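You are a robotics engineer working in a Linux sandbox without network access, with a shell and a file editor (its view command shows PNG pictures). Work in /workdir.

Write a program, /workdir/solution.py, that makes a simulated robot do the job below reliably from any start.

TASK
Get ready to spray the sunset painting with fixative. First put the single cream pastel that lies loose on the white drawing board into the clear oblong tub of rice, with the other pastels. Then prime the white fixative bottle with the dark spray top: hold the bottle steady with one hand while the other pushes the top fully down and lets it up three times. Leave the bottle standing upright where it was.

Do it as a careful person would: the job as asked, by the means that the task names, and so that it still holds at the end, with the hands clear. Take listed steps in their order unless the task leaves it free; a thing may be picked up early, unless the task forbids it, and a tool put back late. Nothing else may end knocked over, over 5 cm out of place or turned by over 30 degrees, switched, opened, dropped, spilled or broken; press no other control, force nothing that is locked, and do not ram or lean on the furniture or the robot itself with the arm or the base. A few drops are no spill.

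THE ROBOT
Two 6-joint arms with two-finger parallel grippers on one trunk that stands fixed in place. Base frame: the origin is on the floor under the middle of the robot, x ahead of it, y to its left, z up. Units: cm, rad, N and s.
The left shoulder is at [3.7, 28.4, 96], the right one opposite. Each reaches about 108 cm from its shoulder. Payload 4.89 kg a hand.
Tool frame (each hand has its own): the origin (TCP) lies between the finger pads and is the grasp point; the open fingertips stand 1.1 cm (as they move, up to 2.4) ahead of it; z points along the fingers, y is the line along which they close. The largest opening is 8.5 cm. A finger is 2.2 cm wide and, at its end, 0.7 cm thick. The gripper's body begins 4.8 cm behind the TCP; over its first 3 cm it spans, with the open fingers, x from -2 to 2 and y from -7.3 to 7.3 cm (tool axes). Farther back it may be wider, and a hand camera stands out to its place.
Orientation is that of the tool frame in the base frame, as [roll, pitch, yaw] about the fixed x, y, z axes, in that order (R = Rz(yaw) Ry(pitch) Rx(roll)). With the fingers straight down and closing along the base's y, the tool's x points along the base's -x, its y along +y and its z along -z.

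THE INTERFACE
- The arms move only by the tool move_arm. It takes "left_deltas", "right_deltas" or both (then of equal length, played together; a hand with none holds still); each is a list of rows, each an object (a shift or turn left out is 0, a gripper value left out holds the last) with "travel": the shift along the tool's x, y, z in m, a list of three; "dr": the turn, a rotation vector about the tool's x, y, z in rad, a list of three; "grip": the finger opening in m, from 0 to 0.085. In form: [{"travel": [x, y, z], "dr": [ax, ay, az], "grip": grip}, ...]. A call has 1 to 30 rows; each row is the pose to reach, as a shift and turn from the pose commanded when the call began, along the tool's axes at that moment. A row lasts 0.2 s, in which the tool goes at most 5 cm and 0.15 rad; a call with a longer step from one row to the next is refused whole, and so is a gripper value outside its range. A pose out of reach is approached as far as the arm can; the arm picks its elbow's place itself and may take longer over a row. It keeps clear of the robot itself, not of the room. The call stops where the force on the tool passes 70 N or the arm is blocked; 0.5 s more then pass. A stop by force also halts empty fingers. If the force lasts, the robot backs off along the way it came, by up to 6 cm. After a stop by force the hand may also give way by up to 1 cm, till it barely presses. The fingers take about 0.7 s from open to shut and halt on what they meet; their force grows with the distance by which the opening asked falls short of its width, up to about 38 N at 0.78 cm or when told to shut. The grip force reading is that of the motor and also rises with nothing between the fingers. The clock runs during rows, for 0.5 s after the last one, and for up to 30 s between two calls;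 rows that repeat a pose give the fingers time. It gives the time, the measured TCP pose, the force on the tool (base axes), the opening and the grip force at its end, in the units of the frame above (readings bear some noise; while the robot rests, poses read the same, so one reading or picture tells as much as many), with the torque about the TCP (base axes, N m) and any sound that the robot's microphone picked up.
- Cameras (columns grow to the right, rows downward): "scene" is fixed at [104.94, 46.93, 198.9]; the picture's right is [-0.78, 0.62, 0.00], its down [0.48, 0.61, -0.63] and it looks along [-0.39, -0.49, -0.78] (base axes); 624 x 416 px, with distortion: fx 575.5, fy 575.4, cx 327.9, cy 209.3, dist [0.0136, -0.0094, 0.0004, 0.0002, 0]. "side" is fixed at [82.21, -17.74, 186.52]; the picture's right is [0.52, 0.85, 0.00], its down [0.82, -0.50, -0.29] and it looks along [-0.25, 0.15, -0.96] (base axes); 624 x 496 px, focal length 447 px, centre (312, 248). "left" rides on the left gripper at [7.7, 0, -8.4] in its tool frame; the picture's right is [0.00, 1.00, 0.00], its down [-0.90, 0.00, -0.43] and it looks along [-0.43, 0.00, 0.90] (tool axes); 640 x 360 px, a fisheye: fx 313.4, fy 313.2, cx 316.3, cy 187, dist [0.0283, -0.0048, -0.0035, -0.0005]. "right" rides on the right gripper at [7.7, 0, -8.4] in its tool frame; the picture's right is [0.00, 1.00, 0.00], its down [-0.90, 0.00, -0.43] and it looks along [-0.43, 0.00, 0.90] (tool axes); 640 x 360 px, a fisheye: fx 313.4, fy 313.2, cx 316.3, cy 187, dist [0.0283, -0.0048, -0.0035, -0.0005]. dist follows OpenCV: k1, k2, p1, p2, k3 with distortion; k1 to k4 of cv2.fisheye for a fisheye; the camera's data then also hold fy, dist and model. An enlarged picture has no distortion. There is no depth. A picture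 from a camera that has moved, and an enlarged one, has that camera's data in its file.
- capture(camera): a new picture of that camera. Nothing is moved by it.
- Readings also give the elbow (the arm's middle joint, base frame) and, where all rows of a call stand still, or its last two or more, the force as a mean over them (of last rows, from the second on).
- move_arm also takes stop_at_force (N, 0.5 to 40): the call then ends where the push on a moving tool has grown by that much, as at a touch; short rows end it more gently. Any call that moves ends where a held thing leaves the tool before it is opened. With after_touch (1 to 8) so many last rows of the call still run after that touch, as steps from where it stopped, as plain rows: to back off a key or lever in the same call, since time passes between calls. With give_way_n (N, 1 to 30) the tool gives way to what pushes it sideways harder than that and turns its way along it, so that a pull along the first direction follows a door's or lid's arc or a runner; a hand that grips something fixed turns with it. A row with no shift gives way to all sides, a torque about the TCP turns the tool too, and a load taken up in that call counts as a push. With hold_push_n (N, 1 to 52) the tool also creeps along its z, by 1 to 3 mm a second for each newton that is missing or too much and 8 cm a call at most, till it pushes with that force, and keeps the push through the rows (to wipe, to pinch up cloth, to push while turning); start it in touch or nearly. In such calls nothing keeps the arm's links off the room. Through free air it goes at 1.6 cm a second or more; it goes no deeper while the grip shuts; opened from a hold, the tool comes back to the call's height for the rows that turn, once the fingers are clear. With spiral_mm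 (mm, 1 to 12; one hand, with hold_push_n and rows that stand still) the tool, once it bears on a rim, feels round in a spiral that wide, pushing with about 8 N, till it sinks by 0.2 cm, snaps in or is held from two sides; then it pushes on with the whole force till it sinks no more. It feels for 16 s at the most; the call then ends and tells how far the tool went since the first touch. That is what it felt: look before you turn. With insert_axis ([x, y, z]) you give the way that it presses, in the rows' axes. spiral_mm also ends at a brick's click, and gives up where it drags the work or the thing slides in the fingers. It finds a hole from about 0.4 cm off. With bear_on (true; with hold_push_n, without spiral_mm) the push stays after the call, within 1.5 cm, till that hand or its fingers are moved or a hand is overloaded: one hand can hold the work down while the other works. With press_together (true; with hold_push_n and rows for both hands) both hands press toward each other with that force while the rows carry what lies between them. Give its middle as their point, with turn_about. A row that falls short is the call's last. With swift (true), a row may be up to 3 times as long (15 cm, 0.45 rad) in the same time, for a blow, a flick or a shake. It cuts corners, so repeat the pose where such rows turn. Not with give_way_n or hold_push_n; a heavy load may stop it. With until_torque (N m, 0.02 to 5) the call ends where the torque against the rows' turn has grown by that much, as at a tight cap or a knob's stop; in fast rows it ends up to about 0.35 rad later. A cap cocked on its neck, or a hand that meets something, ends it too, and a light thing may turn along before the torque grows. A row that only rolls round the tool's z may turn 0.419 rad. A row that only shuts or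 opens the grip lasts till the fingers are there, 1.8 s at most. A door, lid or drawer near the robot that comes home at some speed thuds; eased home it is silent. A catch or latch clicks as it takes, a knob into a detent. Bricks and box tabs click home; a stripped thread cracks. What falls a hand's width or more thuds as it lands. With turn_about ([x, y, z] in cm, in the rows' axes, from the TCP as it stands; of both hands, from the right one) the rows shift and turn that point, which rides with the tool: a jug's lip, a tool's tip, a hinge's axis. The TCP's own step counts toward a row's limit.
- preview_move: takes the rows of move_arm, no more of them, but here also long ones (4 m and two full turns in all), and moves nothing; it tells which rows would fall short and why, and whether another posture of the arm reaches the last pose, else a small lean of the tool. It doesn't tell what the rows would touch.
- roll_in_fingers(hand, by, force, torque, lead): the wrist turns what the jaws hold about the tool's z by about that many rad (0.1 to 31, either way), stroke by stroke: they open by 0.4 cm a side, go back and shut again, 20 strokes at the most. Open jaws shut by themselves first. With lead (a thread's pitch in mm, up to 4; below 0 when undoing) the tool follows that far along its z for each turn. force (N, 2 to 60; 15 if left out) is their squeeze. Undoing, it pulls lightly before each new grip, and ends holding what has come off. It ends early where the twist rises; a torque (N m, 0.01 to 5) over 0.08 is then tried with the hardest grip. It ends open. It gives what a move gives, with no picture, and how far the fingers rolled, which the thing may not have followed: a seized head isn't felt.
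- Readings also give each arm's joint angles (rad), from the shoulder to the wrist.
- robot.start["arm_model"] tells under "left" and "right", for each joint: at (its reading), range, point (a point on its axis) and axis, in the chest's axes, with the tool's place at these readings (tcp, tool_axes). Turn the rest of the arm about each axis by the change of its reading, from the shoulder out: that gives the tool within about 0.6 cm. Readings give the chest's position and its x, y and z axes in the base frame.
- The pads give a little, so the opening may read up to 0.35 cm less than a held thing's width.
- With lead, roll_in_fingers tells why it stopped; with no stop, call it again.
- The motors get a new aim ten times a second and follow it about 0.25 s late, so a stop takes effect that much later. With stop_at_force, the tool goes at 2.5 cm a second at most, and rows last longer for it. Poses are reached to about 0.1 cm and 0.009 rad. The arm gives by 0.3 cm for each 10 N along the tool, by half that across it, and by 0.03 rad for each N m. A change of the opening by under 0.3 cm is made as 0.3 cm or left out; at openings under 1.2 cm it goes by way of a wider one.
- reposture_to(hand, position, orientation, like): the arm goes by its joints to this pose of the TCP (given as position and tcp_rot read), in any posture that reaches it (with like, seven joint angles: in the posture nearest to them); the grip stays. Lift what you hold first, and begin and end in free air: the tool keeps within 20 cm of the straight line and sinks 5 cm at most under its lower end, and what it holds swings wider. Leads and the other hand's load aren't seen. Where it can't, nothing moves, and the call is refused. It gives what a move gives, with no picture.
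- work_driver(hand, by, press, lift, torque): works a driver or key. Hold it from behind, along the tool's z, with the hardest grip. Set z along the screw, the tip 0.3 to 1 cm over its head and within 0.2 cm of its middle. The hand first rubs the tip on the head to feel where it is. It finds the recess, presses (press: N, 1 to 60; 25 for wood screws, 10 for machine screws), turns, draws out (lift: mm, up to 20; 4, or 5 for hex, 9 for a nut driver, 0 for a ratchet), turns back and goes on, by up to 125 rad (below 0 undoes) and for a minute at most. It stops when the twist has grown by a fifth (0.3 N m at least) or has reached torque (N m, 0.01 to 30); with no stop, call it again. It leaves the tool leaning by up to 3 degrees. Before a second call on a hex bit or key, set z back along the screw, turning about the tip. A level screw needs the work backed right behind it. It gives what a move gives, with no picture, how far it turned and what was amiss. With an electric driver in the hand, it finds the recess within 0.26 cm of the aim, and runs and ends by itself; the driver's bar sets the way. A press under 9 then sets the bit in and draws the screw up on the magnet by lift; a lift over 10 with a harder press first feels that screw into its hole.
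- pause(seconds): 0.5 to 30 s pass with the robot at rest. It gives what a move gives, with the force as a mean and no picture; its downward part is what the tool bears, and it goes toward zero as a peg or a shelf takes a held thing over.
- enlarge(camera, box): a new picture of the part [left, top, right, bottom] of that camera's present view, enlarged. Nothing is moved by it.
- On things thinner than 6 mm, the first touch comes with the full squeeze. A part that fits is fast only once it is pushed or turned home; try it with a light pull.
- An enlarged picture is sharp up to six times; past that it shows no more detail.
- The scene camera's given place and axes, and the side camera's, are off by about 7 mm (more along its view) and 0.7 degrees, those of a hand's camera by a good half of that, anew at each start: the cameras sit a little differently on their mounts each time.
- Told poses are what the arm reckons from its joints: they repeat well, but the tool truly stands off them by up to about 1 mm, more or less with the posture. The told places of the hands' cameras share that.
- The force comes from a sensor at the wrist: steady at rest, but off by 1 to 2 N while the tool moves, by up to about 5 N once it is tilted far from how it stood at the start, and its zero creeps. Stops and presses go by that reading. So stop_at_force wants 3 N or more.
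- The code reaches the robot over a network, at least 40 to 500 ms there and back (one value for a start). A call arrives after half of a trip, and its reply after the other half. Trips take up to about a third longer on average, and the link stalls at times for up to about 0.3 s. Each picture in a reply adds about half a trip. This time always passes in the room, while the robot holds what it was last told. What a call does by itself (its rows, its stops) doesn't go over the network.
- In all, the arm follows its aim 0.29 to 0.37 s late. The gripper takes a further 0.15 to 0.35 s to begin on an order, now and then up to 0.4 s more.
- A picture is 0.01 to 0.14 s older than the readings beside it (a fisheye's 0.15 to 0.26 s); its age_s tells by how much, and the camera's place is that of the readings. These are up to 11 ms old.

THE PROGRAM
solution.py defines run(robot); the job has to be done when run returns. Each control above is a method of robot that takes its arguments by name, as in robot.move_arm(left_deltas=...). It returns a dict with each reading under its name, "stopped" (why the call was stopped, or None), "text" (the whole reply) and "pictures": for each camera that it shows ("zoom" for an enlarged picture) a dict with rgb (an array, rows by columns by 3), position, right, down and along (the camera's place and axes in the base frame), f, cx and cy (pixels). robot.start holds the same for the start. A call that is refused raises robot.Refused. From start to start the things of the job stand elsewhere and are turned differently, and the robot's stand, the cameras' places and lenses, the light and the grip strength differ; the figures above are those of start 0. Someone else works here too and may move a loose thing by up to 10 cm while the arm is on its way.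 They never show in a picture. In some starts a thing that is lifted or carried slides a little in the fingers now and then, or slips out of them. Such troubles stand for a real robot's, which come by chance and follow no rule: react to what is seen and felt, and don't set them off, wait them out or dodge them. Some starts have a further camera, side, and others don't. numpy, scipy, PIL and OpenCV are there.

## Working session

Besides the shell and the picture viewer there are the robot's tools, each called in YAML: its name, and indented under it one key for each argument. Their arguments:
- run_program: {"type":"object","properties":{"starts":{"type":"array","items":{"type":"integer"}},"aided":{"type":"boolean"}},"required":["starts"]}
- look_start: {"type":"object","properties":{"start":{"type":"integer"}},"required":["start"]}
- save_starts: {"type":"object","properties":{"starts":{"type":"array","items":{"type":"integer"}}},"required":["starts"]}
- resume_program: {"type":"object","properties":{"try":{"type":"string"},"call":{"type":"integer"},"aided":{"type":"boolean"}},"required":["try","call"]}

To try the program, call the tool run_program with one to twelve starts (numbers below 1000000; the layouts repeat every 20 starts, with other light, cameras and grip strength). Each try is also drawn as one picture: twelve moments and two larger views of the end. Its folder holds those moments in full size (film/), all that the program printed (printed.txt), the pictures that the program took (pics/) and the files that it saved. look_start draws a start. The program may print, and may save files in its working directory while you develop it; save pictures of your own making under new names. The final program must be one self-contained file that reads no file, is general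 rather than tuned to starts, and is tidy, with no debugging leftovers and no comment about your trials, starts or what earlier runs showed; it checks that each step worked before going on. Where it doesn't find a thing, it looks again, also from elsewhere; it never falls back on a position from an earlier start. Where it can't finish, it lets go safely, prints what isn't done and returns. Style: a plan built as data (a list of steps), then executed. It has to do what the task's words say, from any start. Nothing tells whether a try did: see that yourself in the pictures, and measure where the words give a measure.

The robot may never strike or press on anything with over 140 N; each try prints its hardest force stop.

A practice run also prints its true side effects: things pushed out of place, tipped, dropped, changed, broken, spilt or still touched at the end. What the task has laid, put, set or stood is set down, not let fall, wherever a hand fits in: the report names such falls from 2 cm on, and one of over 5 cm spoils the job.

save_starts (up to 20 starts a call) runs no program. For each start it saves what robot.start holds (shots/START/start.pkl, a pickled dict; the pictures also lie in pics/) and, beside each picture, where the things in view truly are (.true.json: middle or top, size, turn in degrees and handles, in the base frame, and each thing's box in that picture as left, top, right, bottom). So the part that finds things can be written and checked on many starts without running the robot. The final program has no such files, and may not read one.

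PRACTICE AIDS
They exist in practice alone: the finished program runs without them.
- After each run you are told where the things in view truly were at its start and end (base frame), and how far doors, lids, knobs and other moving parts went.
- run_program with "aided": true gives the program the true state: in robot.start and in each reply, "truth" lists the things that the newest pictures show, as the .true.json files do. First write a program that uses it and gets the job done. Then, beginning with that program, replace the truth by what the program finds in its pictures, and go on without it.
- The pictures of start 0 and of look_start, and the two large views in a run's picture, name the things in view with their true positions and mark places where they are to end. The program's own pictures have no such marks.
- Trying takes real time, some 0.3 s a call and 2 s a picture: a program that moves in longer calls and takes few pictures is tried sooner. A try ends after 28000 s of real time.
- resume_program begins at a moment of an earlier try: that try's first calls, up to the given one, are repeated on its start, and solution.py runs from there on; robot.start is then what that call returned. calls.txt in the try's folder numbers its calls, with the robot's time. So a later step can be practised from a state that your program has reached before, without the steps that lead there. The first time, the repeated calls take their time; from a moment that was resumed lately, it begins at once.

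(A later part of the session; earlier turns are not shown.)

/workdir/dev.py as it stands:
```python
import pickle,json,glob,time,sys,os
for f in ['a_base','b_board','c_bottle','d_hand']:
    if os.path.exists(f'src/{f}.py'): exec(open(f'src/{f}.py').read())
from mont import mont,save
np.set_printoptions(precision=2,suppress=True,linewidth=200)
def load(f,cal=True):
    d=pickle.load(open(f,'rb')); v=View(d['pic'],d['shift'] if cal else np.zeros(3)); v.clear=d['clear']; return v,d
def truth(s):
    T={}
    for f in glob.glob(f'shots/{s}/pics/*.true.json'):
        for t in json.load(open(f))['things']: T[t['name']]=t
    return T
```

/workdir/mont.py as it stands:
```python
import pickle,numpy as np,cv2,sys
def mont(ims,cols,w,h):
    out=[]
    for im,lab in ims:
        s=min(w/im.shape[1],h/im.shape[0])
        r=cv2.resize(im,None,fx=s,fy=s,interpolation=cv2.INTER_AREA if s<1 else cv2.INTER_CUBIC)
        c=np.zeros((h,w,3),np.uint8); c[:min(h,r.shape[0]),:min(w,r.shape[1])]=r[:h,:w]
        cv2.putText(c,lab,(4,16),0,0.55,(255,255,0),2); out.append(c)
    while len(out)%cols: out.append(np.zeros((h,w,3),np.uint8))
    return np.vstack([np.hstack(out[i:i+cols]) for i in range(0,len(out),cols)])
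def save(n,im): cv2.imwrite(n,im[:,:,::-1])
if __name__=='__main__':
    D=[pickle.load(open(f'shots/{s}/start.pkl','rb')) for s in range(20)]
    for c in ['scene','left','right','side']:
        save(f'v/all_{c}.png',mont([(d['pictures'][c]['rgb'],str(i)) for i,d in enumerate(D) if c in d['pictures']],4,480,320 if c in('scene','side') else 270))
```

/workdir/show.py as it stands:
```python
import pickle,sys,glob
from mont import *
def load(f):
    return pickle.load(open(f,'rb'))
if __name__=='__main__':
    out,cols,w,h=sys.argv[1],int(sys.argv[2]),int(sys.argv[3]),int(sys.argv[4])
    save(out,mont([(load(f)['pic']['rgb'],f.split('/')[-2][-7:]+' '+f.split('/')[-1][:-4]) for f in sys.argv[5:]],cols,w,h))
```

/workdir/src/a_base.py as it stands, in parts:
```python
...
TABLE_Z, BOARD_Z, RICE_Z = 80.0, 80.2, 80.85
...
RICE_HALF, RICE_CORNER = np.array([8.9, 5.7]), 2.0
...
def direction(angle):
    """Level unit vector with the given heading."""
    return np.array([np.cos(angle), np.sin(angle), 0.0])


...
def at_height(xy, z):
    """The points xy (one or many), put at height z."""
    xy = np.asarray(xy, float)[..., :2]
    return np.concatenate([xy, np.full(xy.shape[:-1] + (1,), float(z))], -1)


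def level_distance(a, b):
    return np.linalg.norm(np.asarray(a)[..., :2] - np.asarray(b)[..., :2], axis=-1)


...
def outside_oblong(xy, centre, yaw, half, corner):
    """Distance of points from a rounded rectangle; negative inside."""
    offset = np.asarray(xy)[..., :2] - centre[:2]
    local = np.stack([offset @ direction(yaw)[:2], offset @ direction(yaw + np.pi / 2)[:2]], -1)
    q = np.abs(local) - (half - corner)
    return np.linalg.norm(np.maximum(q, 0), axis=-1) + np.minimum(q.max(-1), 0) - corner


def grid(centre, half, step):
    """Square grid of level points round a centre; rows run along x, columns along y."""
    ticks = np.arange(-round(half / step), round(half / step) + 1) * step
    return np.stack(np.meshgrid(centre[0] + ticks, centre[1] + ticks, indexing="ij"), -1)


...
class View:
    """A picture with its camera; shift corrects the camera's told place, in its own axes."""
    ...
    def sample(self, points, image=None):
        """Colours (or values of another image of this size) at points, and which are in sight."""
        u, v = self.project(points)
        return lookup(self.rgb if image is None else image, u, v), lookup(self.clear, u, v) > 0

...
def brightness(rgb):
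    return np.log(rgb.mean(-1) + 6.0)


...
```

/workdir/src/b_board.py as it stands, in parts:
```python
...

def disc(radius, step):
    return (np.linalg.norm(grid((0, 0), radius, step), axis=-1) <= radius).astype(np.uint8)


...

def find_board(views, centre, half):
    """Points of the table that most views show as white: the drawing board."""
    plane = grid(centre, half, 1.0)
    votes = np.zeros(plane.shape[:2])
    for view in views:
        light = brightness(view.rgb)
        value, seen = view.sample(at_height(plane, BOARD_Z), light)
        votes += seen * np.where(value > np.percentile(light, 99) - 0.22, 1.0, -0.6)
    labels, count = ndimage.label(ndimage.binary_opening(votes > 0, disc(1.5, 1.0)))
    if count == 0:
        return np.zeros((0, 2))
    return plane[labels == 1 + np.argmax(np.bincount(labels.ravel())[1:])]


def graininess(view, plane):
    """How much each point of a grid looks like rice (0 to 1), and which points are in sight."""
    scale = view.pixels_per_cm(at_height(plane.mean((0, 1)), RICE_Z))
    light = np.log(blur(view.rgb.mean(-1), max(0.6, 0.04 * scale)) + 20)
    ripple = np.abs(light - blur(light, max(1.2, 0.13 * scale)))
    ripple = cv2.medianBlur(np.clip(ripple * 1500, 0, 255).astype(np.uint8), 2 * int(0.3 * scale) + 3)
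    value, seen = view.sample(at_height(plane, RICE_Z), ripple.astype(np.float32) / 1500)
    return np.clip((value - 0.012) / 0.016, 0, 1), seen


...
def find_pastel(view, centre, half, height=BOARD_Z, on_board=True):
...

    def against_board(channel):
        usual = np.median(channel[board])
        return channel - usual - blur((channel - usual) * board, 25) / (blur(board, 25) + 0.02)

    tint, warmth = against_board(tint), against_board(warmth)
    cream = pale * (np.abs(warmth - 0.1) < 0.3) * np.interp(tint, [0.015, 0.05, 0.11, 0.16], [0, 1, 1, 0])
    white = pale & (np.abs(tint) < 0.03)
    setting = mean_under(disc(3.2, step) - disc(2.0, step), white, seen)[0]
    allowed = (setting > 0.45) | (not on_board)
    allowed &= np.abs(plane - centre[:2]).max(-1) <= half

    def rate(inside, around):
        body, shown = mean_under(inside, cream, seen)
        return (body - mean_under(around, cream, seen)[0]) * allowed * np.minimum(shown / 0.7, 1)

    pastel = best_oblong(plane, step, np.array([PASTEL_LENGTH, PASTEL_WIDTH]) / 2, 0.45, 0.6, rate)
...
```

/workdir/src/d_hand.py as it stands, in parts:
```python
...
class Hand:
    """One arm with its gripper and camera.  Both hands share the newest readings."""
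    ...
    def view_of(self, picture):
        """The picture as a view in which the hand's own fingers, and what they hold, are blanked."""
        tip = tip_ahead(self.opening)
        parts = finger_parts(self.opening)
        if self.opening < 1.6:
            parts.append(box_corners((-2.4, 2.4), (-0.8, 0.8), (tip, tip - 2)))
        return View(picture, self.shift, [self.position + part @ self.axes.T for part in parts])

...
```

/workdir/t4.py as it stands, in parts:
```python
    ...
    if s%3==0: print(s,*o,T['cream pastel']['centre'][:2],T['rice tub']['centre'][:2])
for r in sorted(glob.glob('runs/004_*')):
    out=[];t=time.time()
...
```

View /workdir/v/a.png

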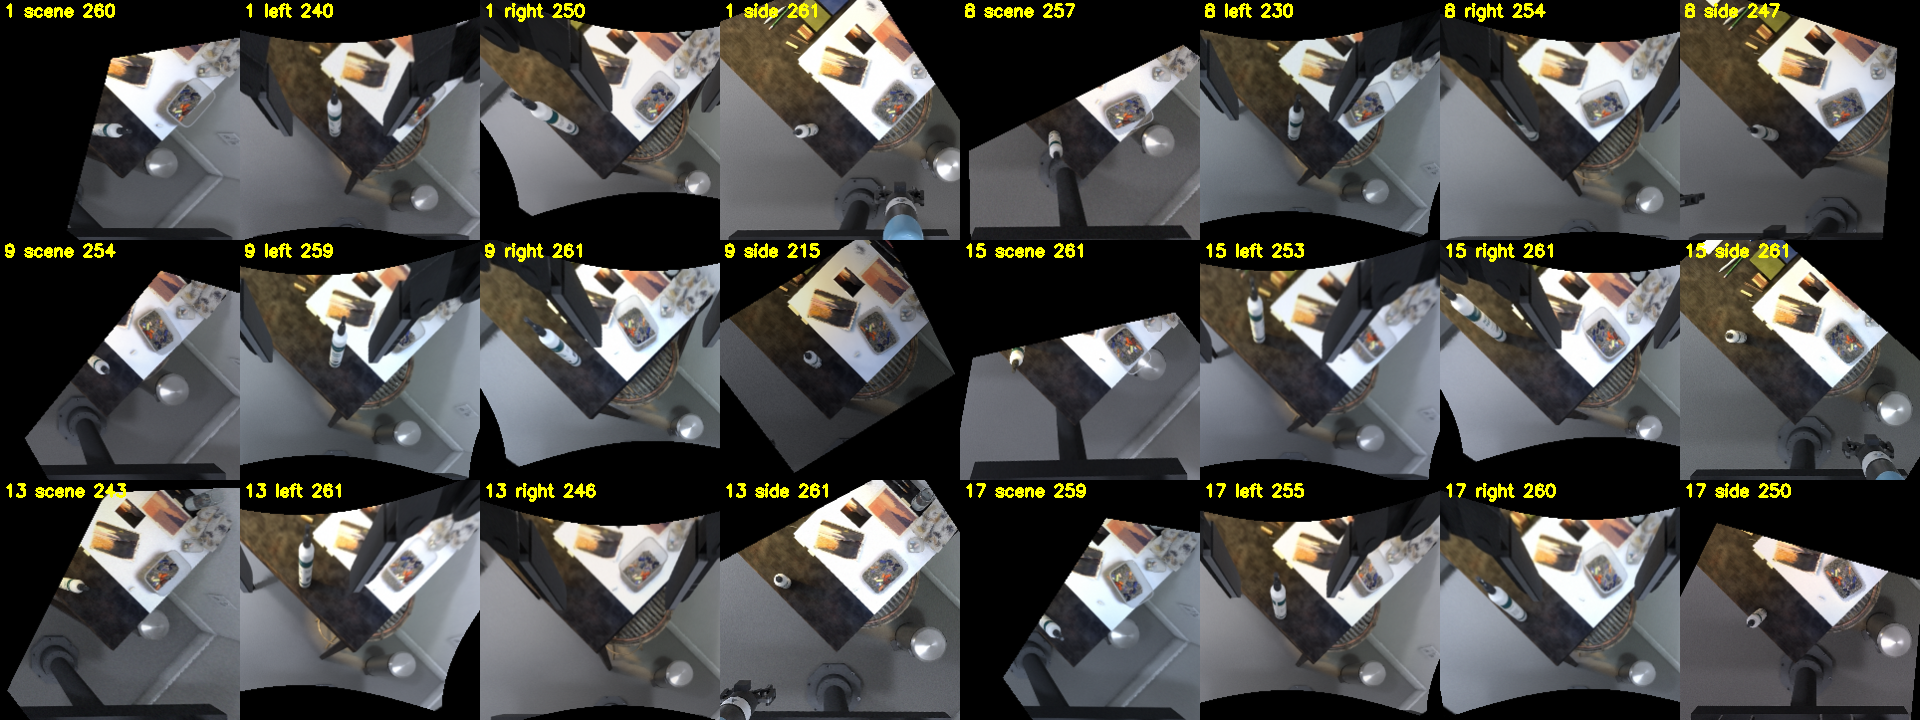

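```bash
cd /workdir && python - <<'E'
s=open('src/b_board.py').read()
a=s.index('def find_board'); b=s.index('def graininess')
s=s[:a]+'''def find_board(views, centre, half):
    """Points of the table that most views show as white, with the gaps between them filled."""
    plane = grid(centre, half, 1.0)
    votes = np.zeros(plane.shape[:2])
    for view in views:
        light = brightness(view.rgb)
        value, seen = view.sample(at_height(plane, BOARD_Z), light)
        votes += seen * np.where(value > np.percentile(light, 99) - 0.3, 1.0, -1.0)
    white = ndimage.binary_opening(votes > 0, disc(1.5, 1.0))
    labels, count = ndimage.label(ndimage.binary_dilation(white, disc(2.0, 1.0)))
    if count == 0:
        return np.zeros((0, 2))
    largest = white & (labels == np.argmax(np.bincount(labels[white])))
    filled = np.zeros(white.shape, np.uint8)
    cv2.fillConvexPoly(filled, cv2.convexHull(cv2.findNonZero(largest.astype(np.uint8))), 1)
    return plane[filled > 0]


'''+s[b:]
open('src/b_board.py','w').write(s)
E
cat >> dev.py <<'E'
class Fake:
    def __init__(s,d): s.start=d
def hands(d):
    r=Fake(d); rd=dict(d); return Hand(r,'left',rd),Hand(r,'right',rd)
E
cat > t5.py <<'E'
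from dev import *
ims=[]
for s in range(20):
    d=pickle.load(open(f'shots/{s}/start.pkl','rb')); T=truth(s); o=[]; L,R=hands(d)
    V={c:View(d['pictures'][c]) for c in('scene','side')}; V['left']=L.view_of(d['pictures']['left']); V['right']=R.view_of(d['pictures']['right'])
    for cams in (['scene','left','right','side'],['scene','left','right'],['right'],['left']):
        b=find_board([V[c] for c in cams],(75,0),60); near=b[level_distance(b,(6,-42))<95]; o.append(f'{len(b)} {len(near)} {near.mean(0).round()}')
        if len(cams)==3:
            im=V['side'].sample(at_height(grid((75,0),60,1.),BOARD_Z))[0].astype('u1'); ij=(b-(15,-60)).astype(int); im[ij[:,0],ij[:,1],2]=0; ims.append((im[::-1,::-1],str(s)))
    print(s,*o,np.round(T['cream pastel']['centre'][:2]),np.round(T['rice tub']['centre'][:2]),L.shift,R.shift,sep=' | ')
save('v/a.png',mont(ims,7,240,240))
E
python t5.py
```

```text
0 | 2091 1084 [ 86. -23.] | 2086 1084 [ 86. -23.] | 1940 1070 [ 86. -23.] | 740 740 [ 84. -27.] | [ 78. -10.] | [ 81. -27.] | [ 0.06 -0.36 -0.15] | [ 0.18 -0.24  0.12]
1 | 2784 1091 [ 86. -23.] | 2256 1100 [ 86. -23.] | 1940 1027 [ 86. -25.] | 1118 325 [87. -9.] | [ 72. -19.] | [ 82. -28.] | [ 0.33  0.03 -0.78] | [-0.21  0.06 -0.15]
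2 | 2323 951 [ 85. -17.] | 2233 919 [ 85. -16.] | 1583 847 [ 85. -15.] | 939 6 [87.  6.] | [79. -0.] | [ 85. -18.] | [0.12 0.18 0.06] | [-0.39  0.63  0.9 ]
3 | 2803 1061 [ 83. -13.] | 2717 1073 [ 83. -14.] | 1852 1055 [ 83. -13.] | 976 49 [84.  8.] | [ 66. -10.] | [ 82. -18.] | [ 0.6  -0.27 -0.3 ] | [-0.21 -0.3  -0.06]
4 | 2244 1050 [ 86. -22.] | 2257 1060 [ 86. -22.] | 1886 1074 [ 86. -23.] | 653 9 [89.  2.] | [ 71. -16.] | [ 82. -26.] | [-0.24  0.48  0.57] | [ 0.12 -0.3  -0.54]
5 | 2552 1098 [ 83. -13.] | 2721 1167 [ 82. -12.] | 1874 1023 [ 83. -15.] | 1994 690 [79. -3.] | [ 67. -12.] | [ 81. -18.] | [-0.12 -0.33 -0.15] | [ 0.15  0.3  -0.9 ]
6 | 2670 992 [ 85. -17.] | 2249 1058 [ 85. -16.] | 1909 955 [ 86. -18.] | 1463 588 [81. -7.] | [ 72. -10.] | [ 83. -22.] | [ 0.42 -0.42  0.24] | [0.72 0.21 0.24]
7 | 2714 1143 [ 85. -20.] | 2748 1197 [ 84. -20.] | 1933 1213 [ 84. -20.] | 535 9 [87.  6.] | [78. -6.] | [ 82. -24.] | [0.   0.18 0.54] | [ 0.66 -0.27 -0.84]
8 | 2155 913 [ 88. -22.] | 1849 929 [ 88. -22.] | 1854 945 [ 88. -22.] | 634 91 [88. -2.] | [84. -9.] | [ 80. -22.] | [-0.12 -0.42 -0.18] | [-0.18 -0.18  0.33]
9 | 2395 927 [ 85. -16.] | 2114 960 [ 85. -16.] | 1814 949 [ 86. -19.] | 1185 237 [85. -0.] | [78. -8.] | [ 89. -18.] | [ 0.3  -0.09  0.09] | [ 0.09 -0.3   0.84]
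10 | 1884 752 [ 87. -15.] | 1880 760 [ 87. -15.] | 1658 732 [ 87. -14.] | 833 612 [ 81. -51.] | [73. -9.] | [ 87. -14.] | [ 0.06 -0.9  -0.6 ] | [-0.81  0.39  0.54]
11 | 2392 1231 [ 84. -19.] | 2408 1231 [ 84. -19.] | 2182 1278 [ 84. -20.] | 752 43 [87.  4.] | [ 74. -10.] | [ 81. -22.] | [ 0.24 -0.24  0.54] | [ 0.3  -0.54  1.32]
12 | 2295 1165 [ 84. -20.] | 2336 1192 [ 84. -19.] | 2097 1145 [ 85. -22.] | 2075 1198 [ 82. -15.] | [72. -7.] | [ 86. -22.] | [ 0.15 -0.36 -0.33] | [-0.39 -0.18 -1.32]
13 | 2733 857 [ 87. -20.] | 2342 821 [ 87. -19.] | 1673 817 [ 86. -18.] | 523 0 [nan nan] | [80. -7.] | [ 88. -20.] | [ 0.24 -0.3   0.72] | [-0.15 -0.48  1.08]
14 | 2669 1108 [ 83. -13.] | 1505 1077 [ 83. -13.] | 1796 1069 [ 83. -14.] | 1000 1000 [ 82. -14.] | [78. -4.] | [ 86. -14.] | [ 0.21 -0.21 -0.99] | [ 0.39 -0.06  0.06]
15 | 2439 1158 [ 84. -19.] | 2433 1185 [ 84. -19.] | 1342 1093 [ 84. -21.] | 999 117 [86.  1.] | [ 75. -12.] | [ 83. -23.] | [-0.51  0.21  1.26] | [ 0.15 -0.3   0.48]
16 | 2733 1179 [ 84. -19.] | 2422 1227 [ 84. -20.] | 2087 1190 [ 84. -21.] | 604 18 [86.  6.] | [ 70. -16.] | [ 84. -24.] | [-0.24 -0.15 -0.6 ] | [ 0.66 -0.12  0.96]
17 | 2006 1151 [ 84. -19.] | 1995 1141 [ 83. -19.] | 2034 1126 [ 84. -18.] | 723 137 [85.  0.] | [ 75. -11.] | [ 86. -22.] | [-0.45 -0.81 -0.81] | [-0.09 -0.3   0.39]
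18 | 2329 848 [ 84. -11.] | 2089 829 [ 84. -10.] | 1418 860 [ 85. -11.] | 1650 528 [81. -3.] | [ 71. -11.] | [ 89. -11.] | [ 0.36 -0.03  0.66] | [ 0.39  0.12 -0.39]
19 | 2645 1279 [ 82. -15.] | 2671 1289 [ 81. -15.] | 1858 1184 [ 81. -14.] | 730 730 [ 76. -19.] | [ 65. -10.] | [ 82. -18.] | [ 0.57 -0.36  0.3 ] | [ 0.36 -0.06  0.  ]/workdir/t5.py:7: RuntimeWarning: Mean of empty slice.
  b=find_board([V[c] for c in cams],(75,0),60); near=b[level_distance(b,(6,-42))<95]; o.append(f'{len(b)} {len(near)} {near.mean(0).round()}')
numpy/_core/_methods.py:136: RuntimeWarning: invalid value encountered in divide
  ret = um.true_divide(
```

View /workdir/v/a.png

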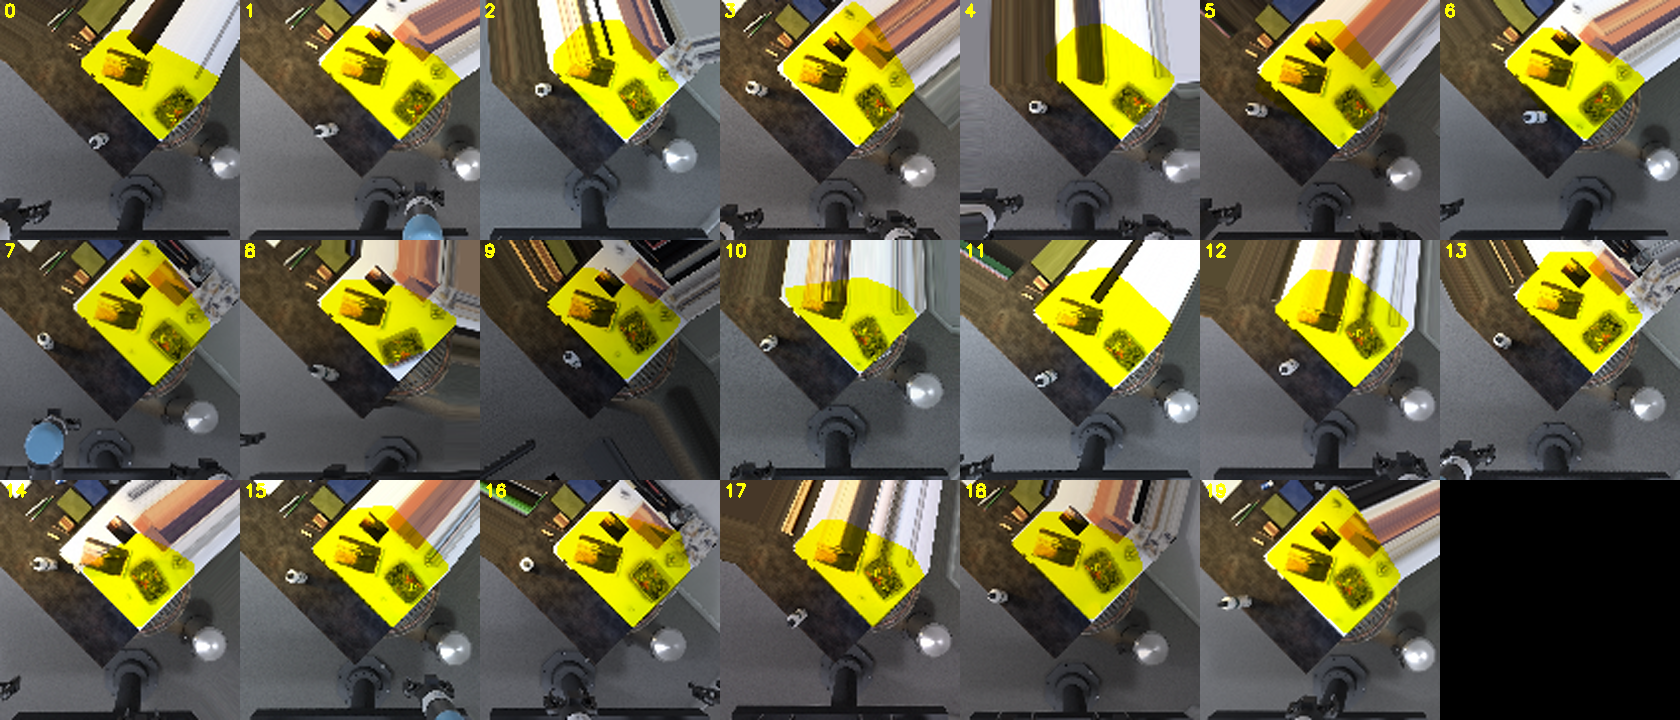

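```bash
cd /workdir && python - <<'E'
s=open('t4.py').read()
a=s.index('for s in range(20)'); b=s.index("for r in sorted")
open('t4.py','w').write(s[:a]+s[b:])
E
python t4.py
```

```text
20 survey_wide [1.25 0.  ] -2 (0.48) survey_tub [1.3  0.05] -2 (0.48) over [ 4.5 -1.5] -88 (0.59) after [1.55 0.05] -2 (0.50) 1.0Traceback (most recent call last):
  File "/workdir/t4.py", line 15, in <module>
    f=find_pastel(v,C+[.3*half,-.2*half],half,*((RICE_Z,False) if n=='after' else ()))
  File "<string>", line 110, in find_pastel
ValueError: operands could not be broadcast together with shapes (65,65) (41,41) 
```

View /workdir/v/a.png

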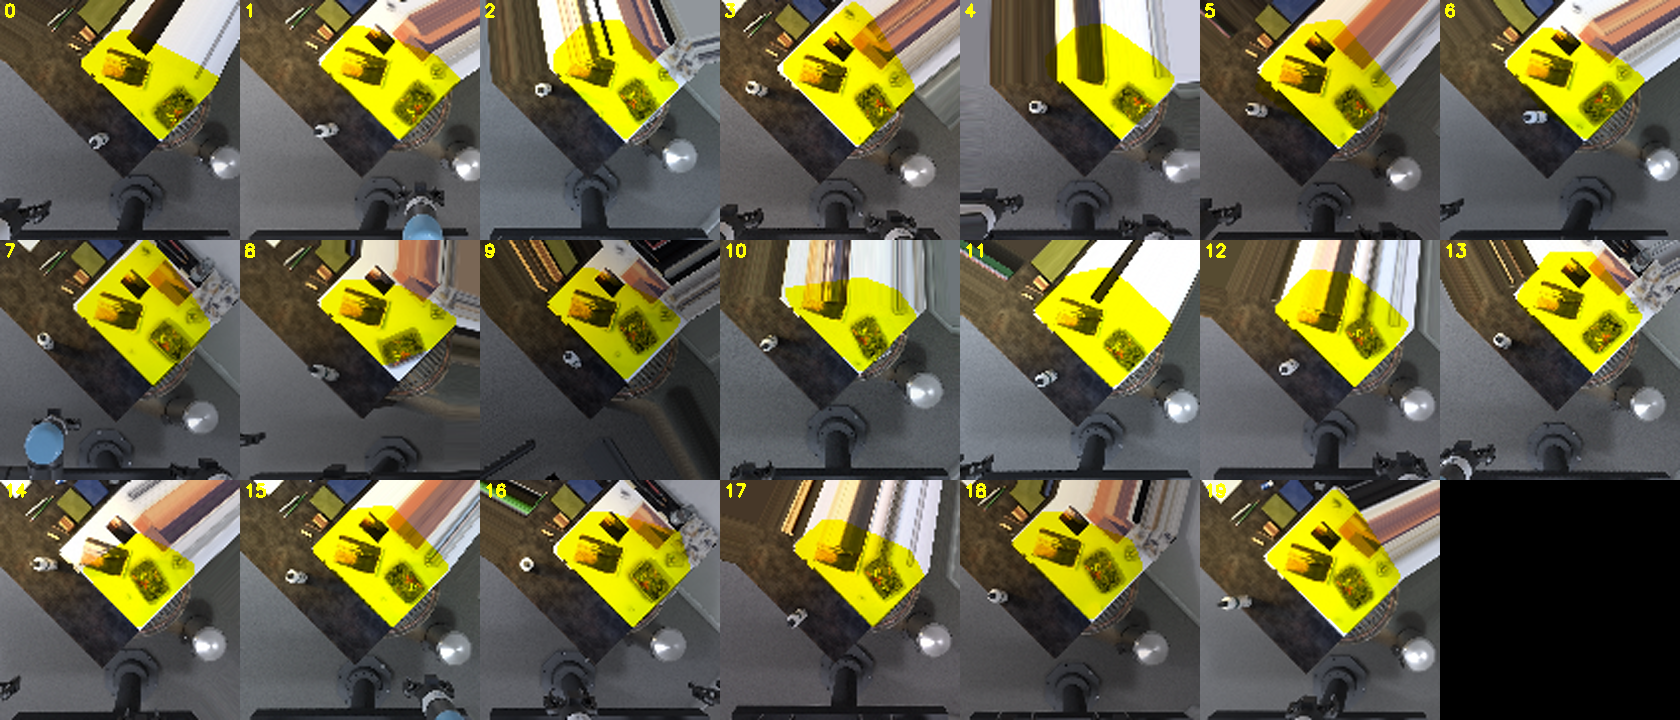

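```bash
cd /workdir && python - <<'E'
s=open('src/b_board.py').read()
s=s.replace('''def disc(radius, step):
    return (np.linalg.norm(grid((0, 0), radius, step), axis=-1) <= radius).astype(np.uint8)''','''def disc(radius, step, hole=-1.0):
    distance = np.linalg.norm(grid((0, 0), radius, step), axis=-1)
    return ((distance <= radius) & (distance > hole)).astype(np.uint8)''').replace("disc(3.2, step) - disc(2.0, step)","disc(3.2, step, hole=2.0)")
open('src/b_board.py','w').write(s)
E
python t4.py
```

```text
20 survey_wide [1.25 0.  ] -2 (0.48) survey_tub [1.3  0.05] -2 (0.48) over [ 4.5 -1.5] -88 (0.59) after [1.55 0.05] -2 (0.50) 0.9
      survey_wide [ 27.9 -17.6] 50 (0.76) survey_pastel [-0.1 -0.1] 0 (0.73) hover [0. 0.] 0 (0.79) near [-0.1 -0.1] 0 (0.64) after [0.1 0.1] -1 (0.84) 3.0
21 survey_wide [0.75 0.5 ] -3 (0.49) survey_tub [ 1.55 -0.45] -5 (0.46) over [1.5  0.25] -3 (0.46) after [1.55 0.05] -1 (0.50) 1.0
      survey_wide [ 0.2 -0.2] 6 (0.85) survey_pastel [ 0.2 -0.2] 0 (0.90) hover [ 0.1 -0.1] 0 (0.89) near [ 0.  -0.2] 0 (0.87) after [ 0.1 -0.5] -4 (0.85) 2.9
22 survey_wide [4.25 1.25] -88 (0.49) survey_tub [4.3 1.3] -88 (0.50) over [5.   0.25] -90 (0.46) after [ 1.55 -0.2 ] 0 (0.48) 0.9
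      survey_wide [ 0.1 -0.1] -0 (0.79) survey_pastel [ 0.1 -0.1] 2 (0.83) hover [0.1 0.2] -0 (0.75) near [0.  0.9] 52 (0.38) after [11.9 -5.2] 73 (0.67) 2.9
23 survey_wide [4.   0.75] -90 (0.48) survey_tub [4.05 0.8 ] -90 (0.49) over [2.25 4.  ] 88 (0.52) after [2.55 3.3 ] -90 (0.49) 0.9
      survey_wide [-0.2 -0.3] -0 (0.90) survey_pastel [-0.1 -0.3] -0 (0.92) hover [-0.2 -0.3] -0 (0.91) near [-0.2 -0.2] -0 (0.90) after [-0.1 -0.1] -2 (0.87) 2.9
24 survey_wide [1.25 0.  ] -2 (0.46) survey_tub [4.05 1.8 ] -90 (0.47) over [4.   1.75] 86 (0.51) after [2.3 3.3] -90 (0.49) 0.8
      survey_wide [-0.1 -0.1] 1 (0.85) survey_pastel [-0.1 -0.1] 1 (0.87) hover [0.  0.1] -1 (0.87) near [-0.7  1. ] 19 (0.48) after [-0.1 -0.1] 3 (0.95) 2.8
25 survey_wide [4.   1.75] 89 (0.48) survey_tub [4.3  1.55] -89 (0.50) over [-0.5   0.75] -1 (0.48) after [3.3 3.3] -89 (0.50) 1.0
      survey_wide [0.1 0.1] -3 (0.90) survey_pastel [0.1 0.1] 1 (0.88) hover [0.2 0.1] 1 (0.87) near [0.2 0. ] 1 (0.68) after [0.3 0.1] -2 (0.94) 2.8
26 survey_wide [ 1.  -4.5] 87 (0.48) survey_tub [ 0.8  -4.95] 87 (0.48) over [ 0.5  -0.75] 5 (0.47) after [ 1.55 -4.2 ] 87 (0.46) 0.8
      survey_wide [-0.2 -0.1] -2 (0.87) survey_pastel [-0.2 -0.1] 0 (0.88) hover [-0.2 -0.1] -2 (0.91) near [-0.2 -0.1] 0 (0.73) after [12.1 -3.3] -68 (0.60) 2.8
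27 survey_wide [1.25 0.25] -1 (0.49) survey_tub [4.05 1.8 ] 87 (0.49) over [4. 4.] 61 (0.45) after [1.55 0.3 ] 1 (0.48) 0.8
      survey_wide [0.  0.1] 1 (0.88) survey_pastel [0.  0.1] 1 (0.90) hover [0.  0.1] 1 (0.91) near [ 0. -0.] 1 (0.84) after [12.4 -3.5] -12 (0.69) 2.8
29 survey_wide [4.25 1.25] -87 (0.48) survey_tub [ 1.55 -0.2 ] -1 (0.47) over [4.75 0.5 ] 89 (0.56) after [ 1.8 -0.2] -1 (0.48) 0.9
      survey_wide [-0.1  0. ] -2 (0.85) survey_pastel [-0.1  0.1] 0 (0.84) hover [0.1 0.2] 0 (0.78) near [ 2.6 -3.3] -34 (0.56) after [  9.1 -10. ] 9 (0.61) 3.0
30 survey_wide [3.75 1.  ] -87 (0.48) survey_tub [3.8 0.8] -89 (0.49) over [4.75 2.  ] 61 (0.48) after [ 4.55 -0.2 ] 89 (0.48) 0.9
      survey_wide [-0.4 -0.1] -1 (0.91) survey_pastel [-0.4 -0.1] -1 (0.95) hover [-0.3 -0.3] -1 (0.94) near [-0.2 -0.2] -1 (0.65) after [12.7 -6.3] -27 (0.65) 2.9
```

View /workdir/v/a.png

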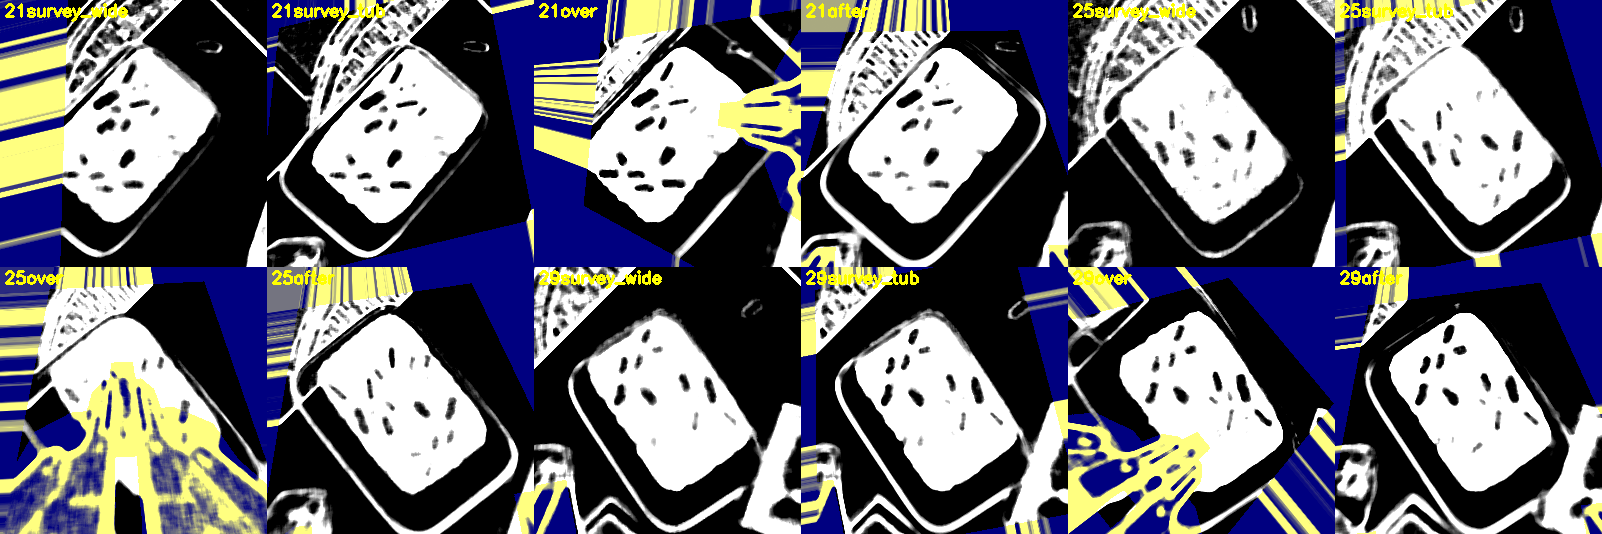

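```bash
cd /workdir && cat > t5.py <<'E'
from dev import *
ims=[];acc={}
for r in sorted(glob.glob('runs/004_*')):
    for n in ['survey_tub','after']:
        v,d=load(f'{r}/{n}.pkl'); U=d['truth']['rice tub']; C=np.array(U['centre'][:2]); a=np.radians(U['yaw'])
        g=grid((0,0),13,.1); P=C+g[...,:1]*direction(a)[:2]+g[...,1:]*direction(a+np.pi/2)[:2]
        G,seen=graininess(v,P); acc.setdefault(n,[]).append(G)
        rgb,_=v.sample(at_height(P,RICE_Z)); rgb=np.clip(rgb*1.5,0,255).astype('u1').copy()
        o=outside_oblong(g,np.zeros(2),0,RICE_HALF,RICE_CORNER); rgb[np.abs(o)<.05]=(0,255,0)
        if n=='survey_tub' or r[-2:] in('20','22','26'): ims.append((rgb,r[-2:]+n))
for n in acc:
    m=np.mean(acc[n],0); ims.append((np.dstack([m*255]*3).astype('u1'),n))
    print(n,(np.where(m[:,110:150].mean(1)>.6)[0][[0,-1]]-130)/10,(np.where(m[90:170].mean(0)>.6)[0][[0,-1]]-130)/10)
save('v/a.png',mont(ims,5,380,380))
E
python t5.py; python show.py v/b.png 4 400 400 runs/004_start{22,24,29,30}/near.pkl runs/004_start{22,26,27,30}/after.pkl
```

```text
survey_tub [-9.7  9.7] [-6.6  6.3]
after [-9.7  9.6] [-6.6  6.4]
```

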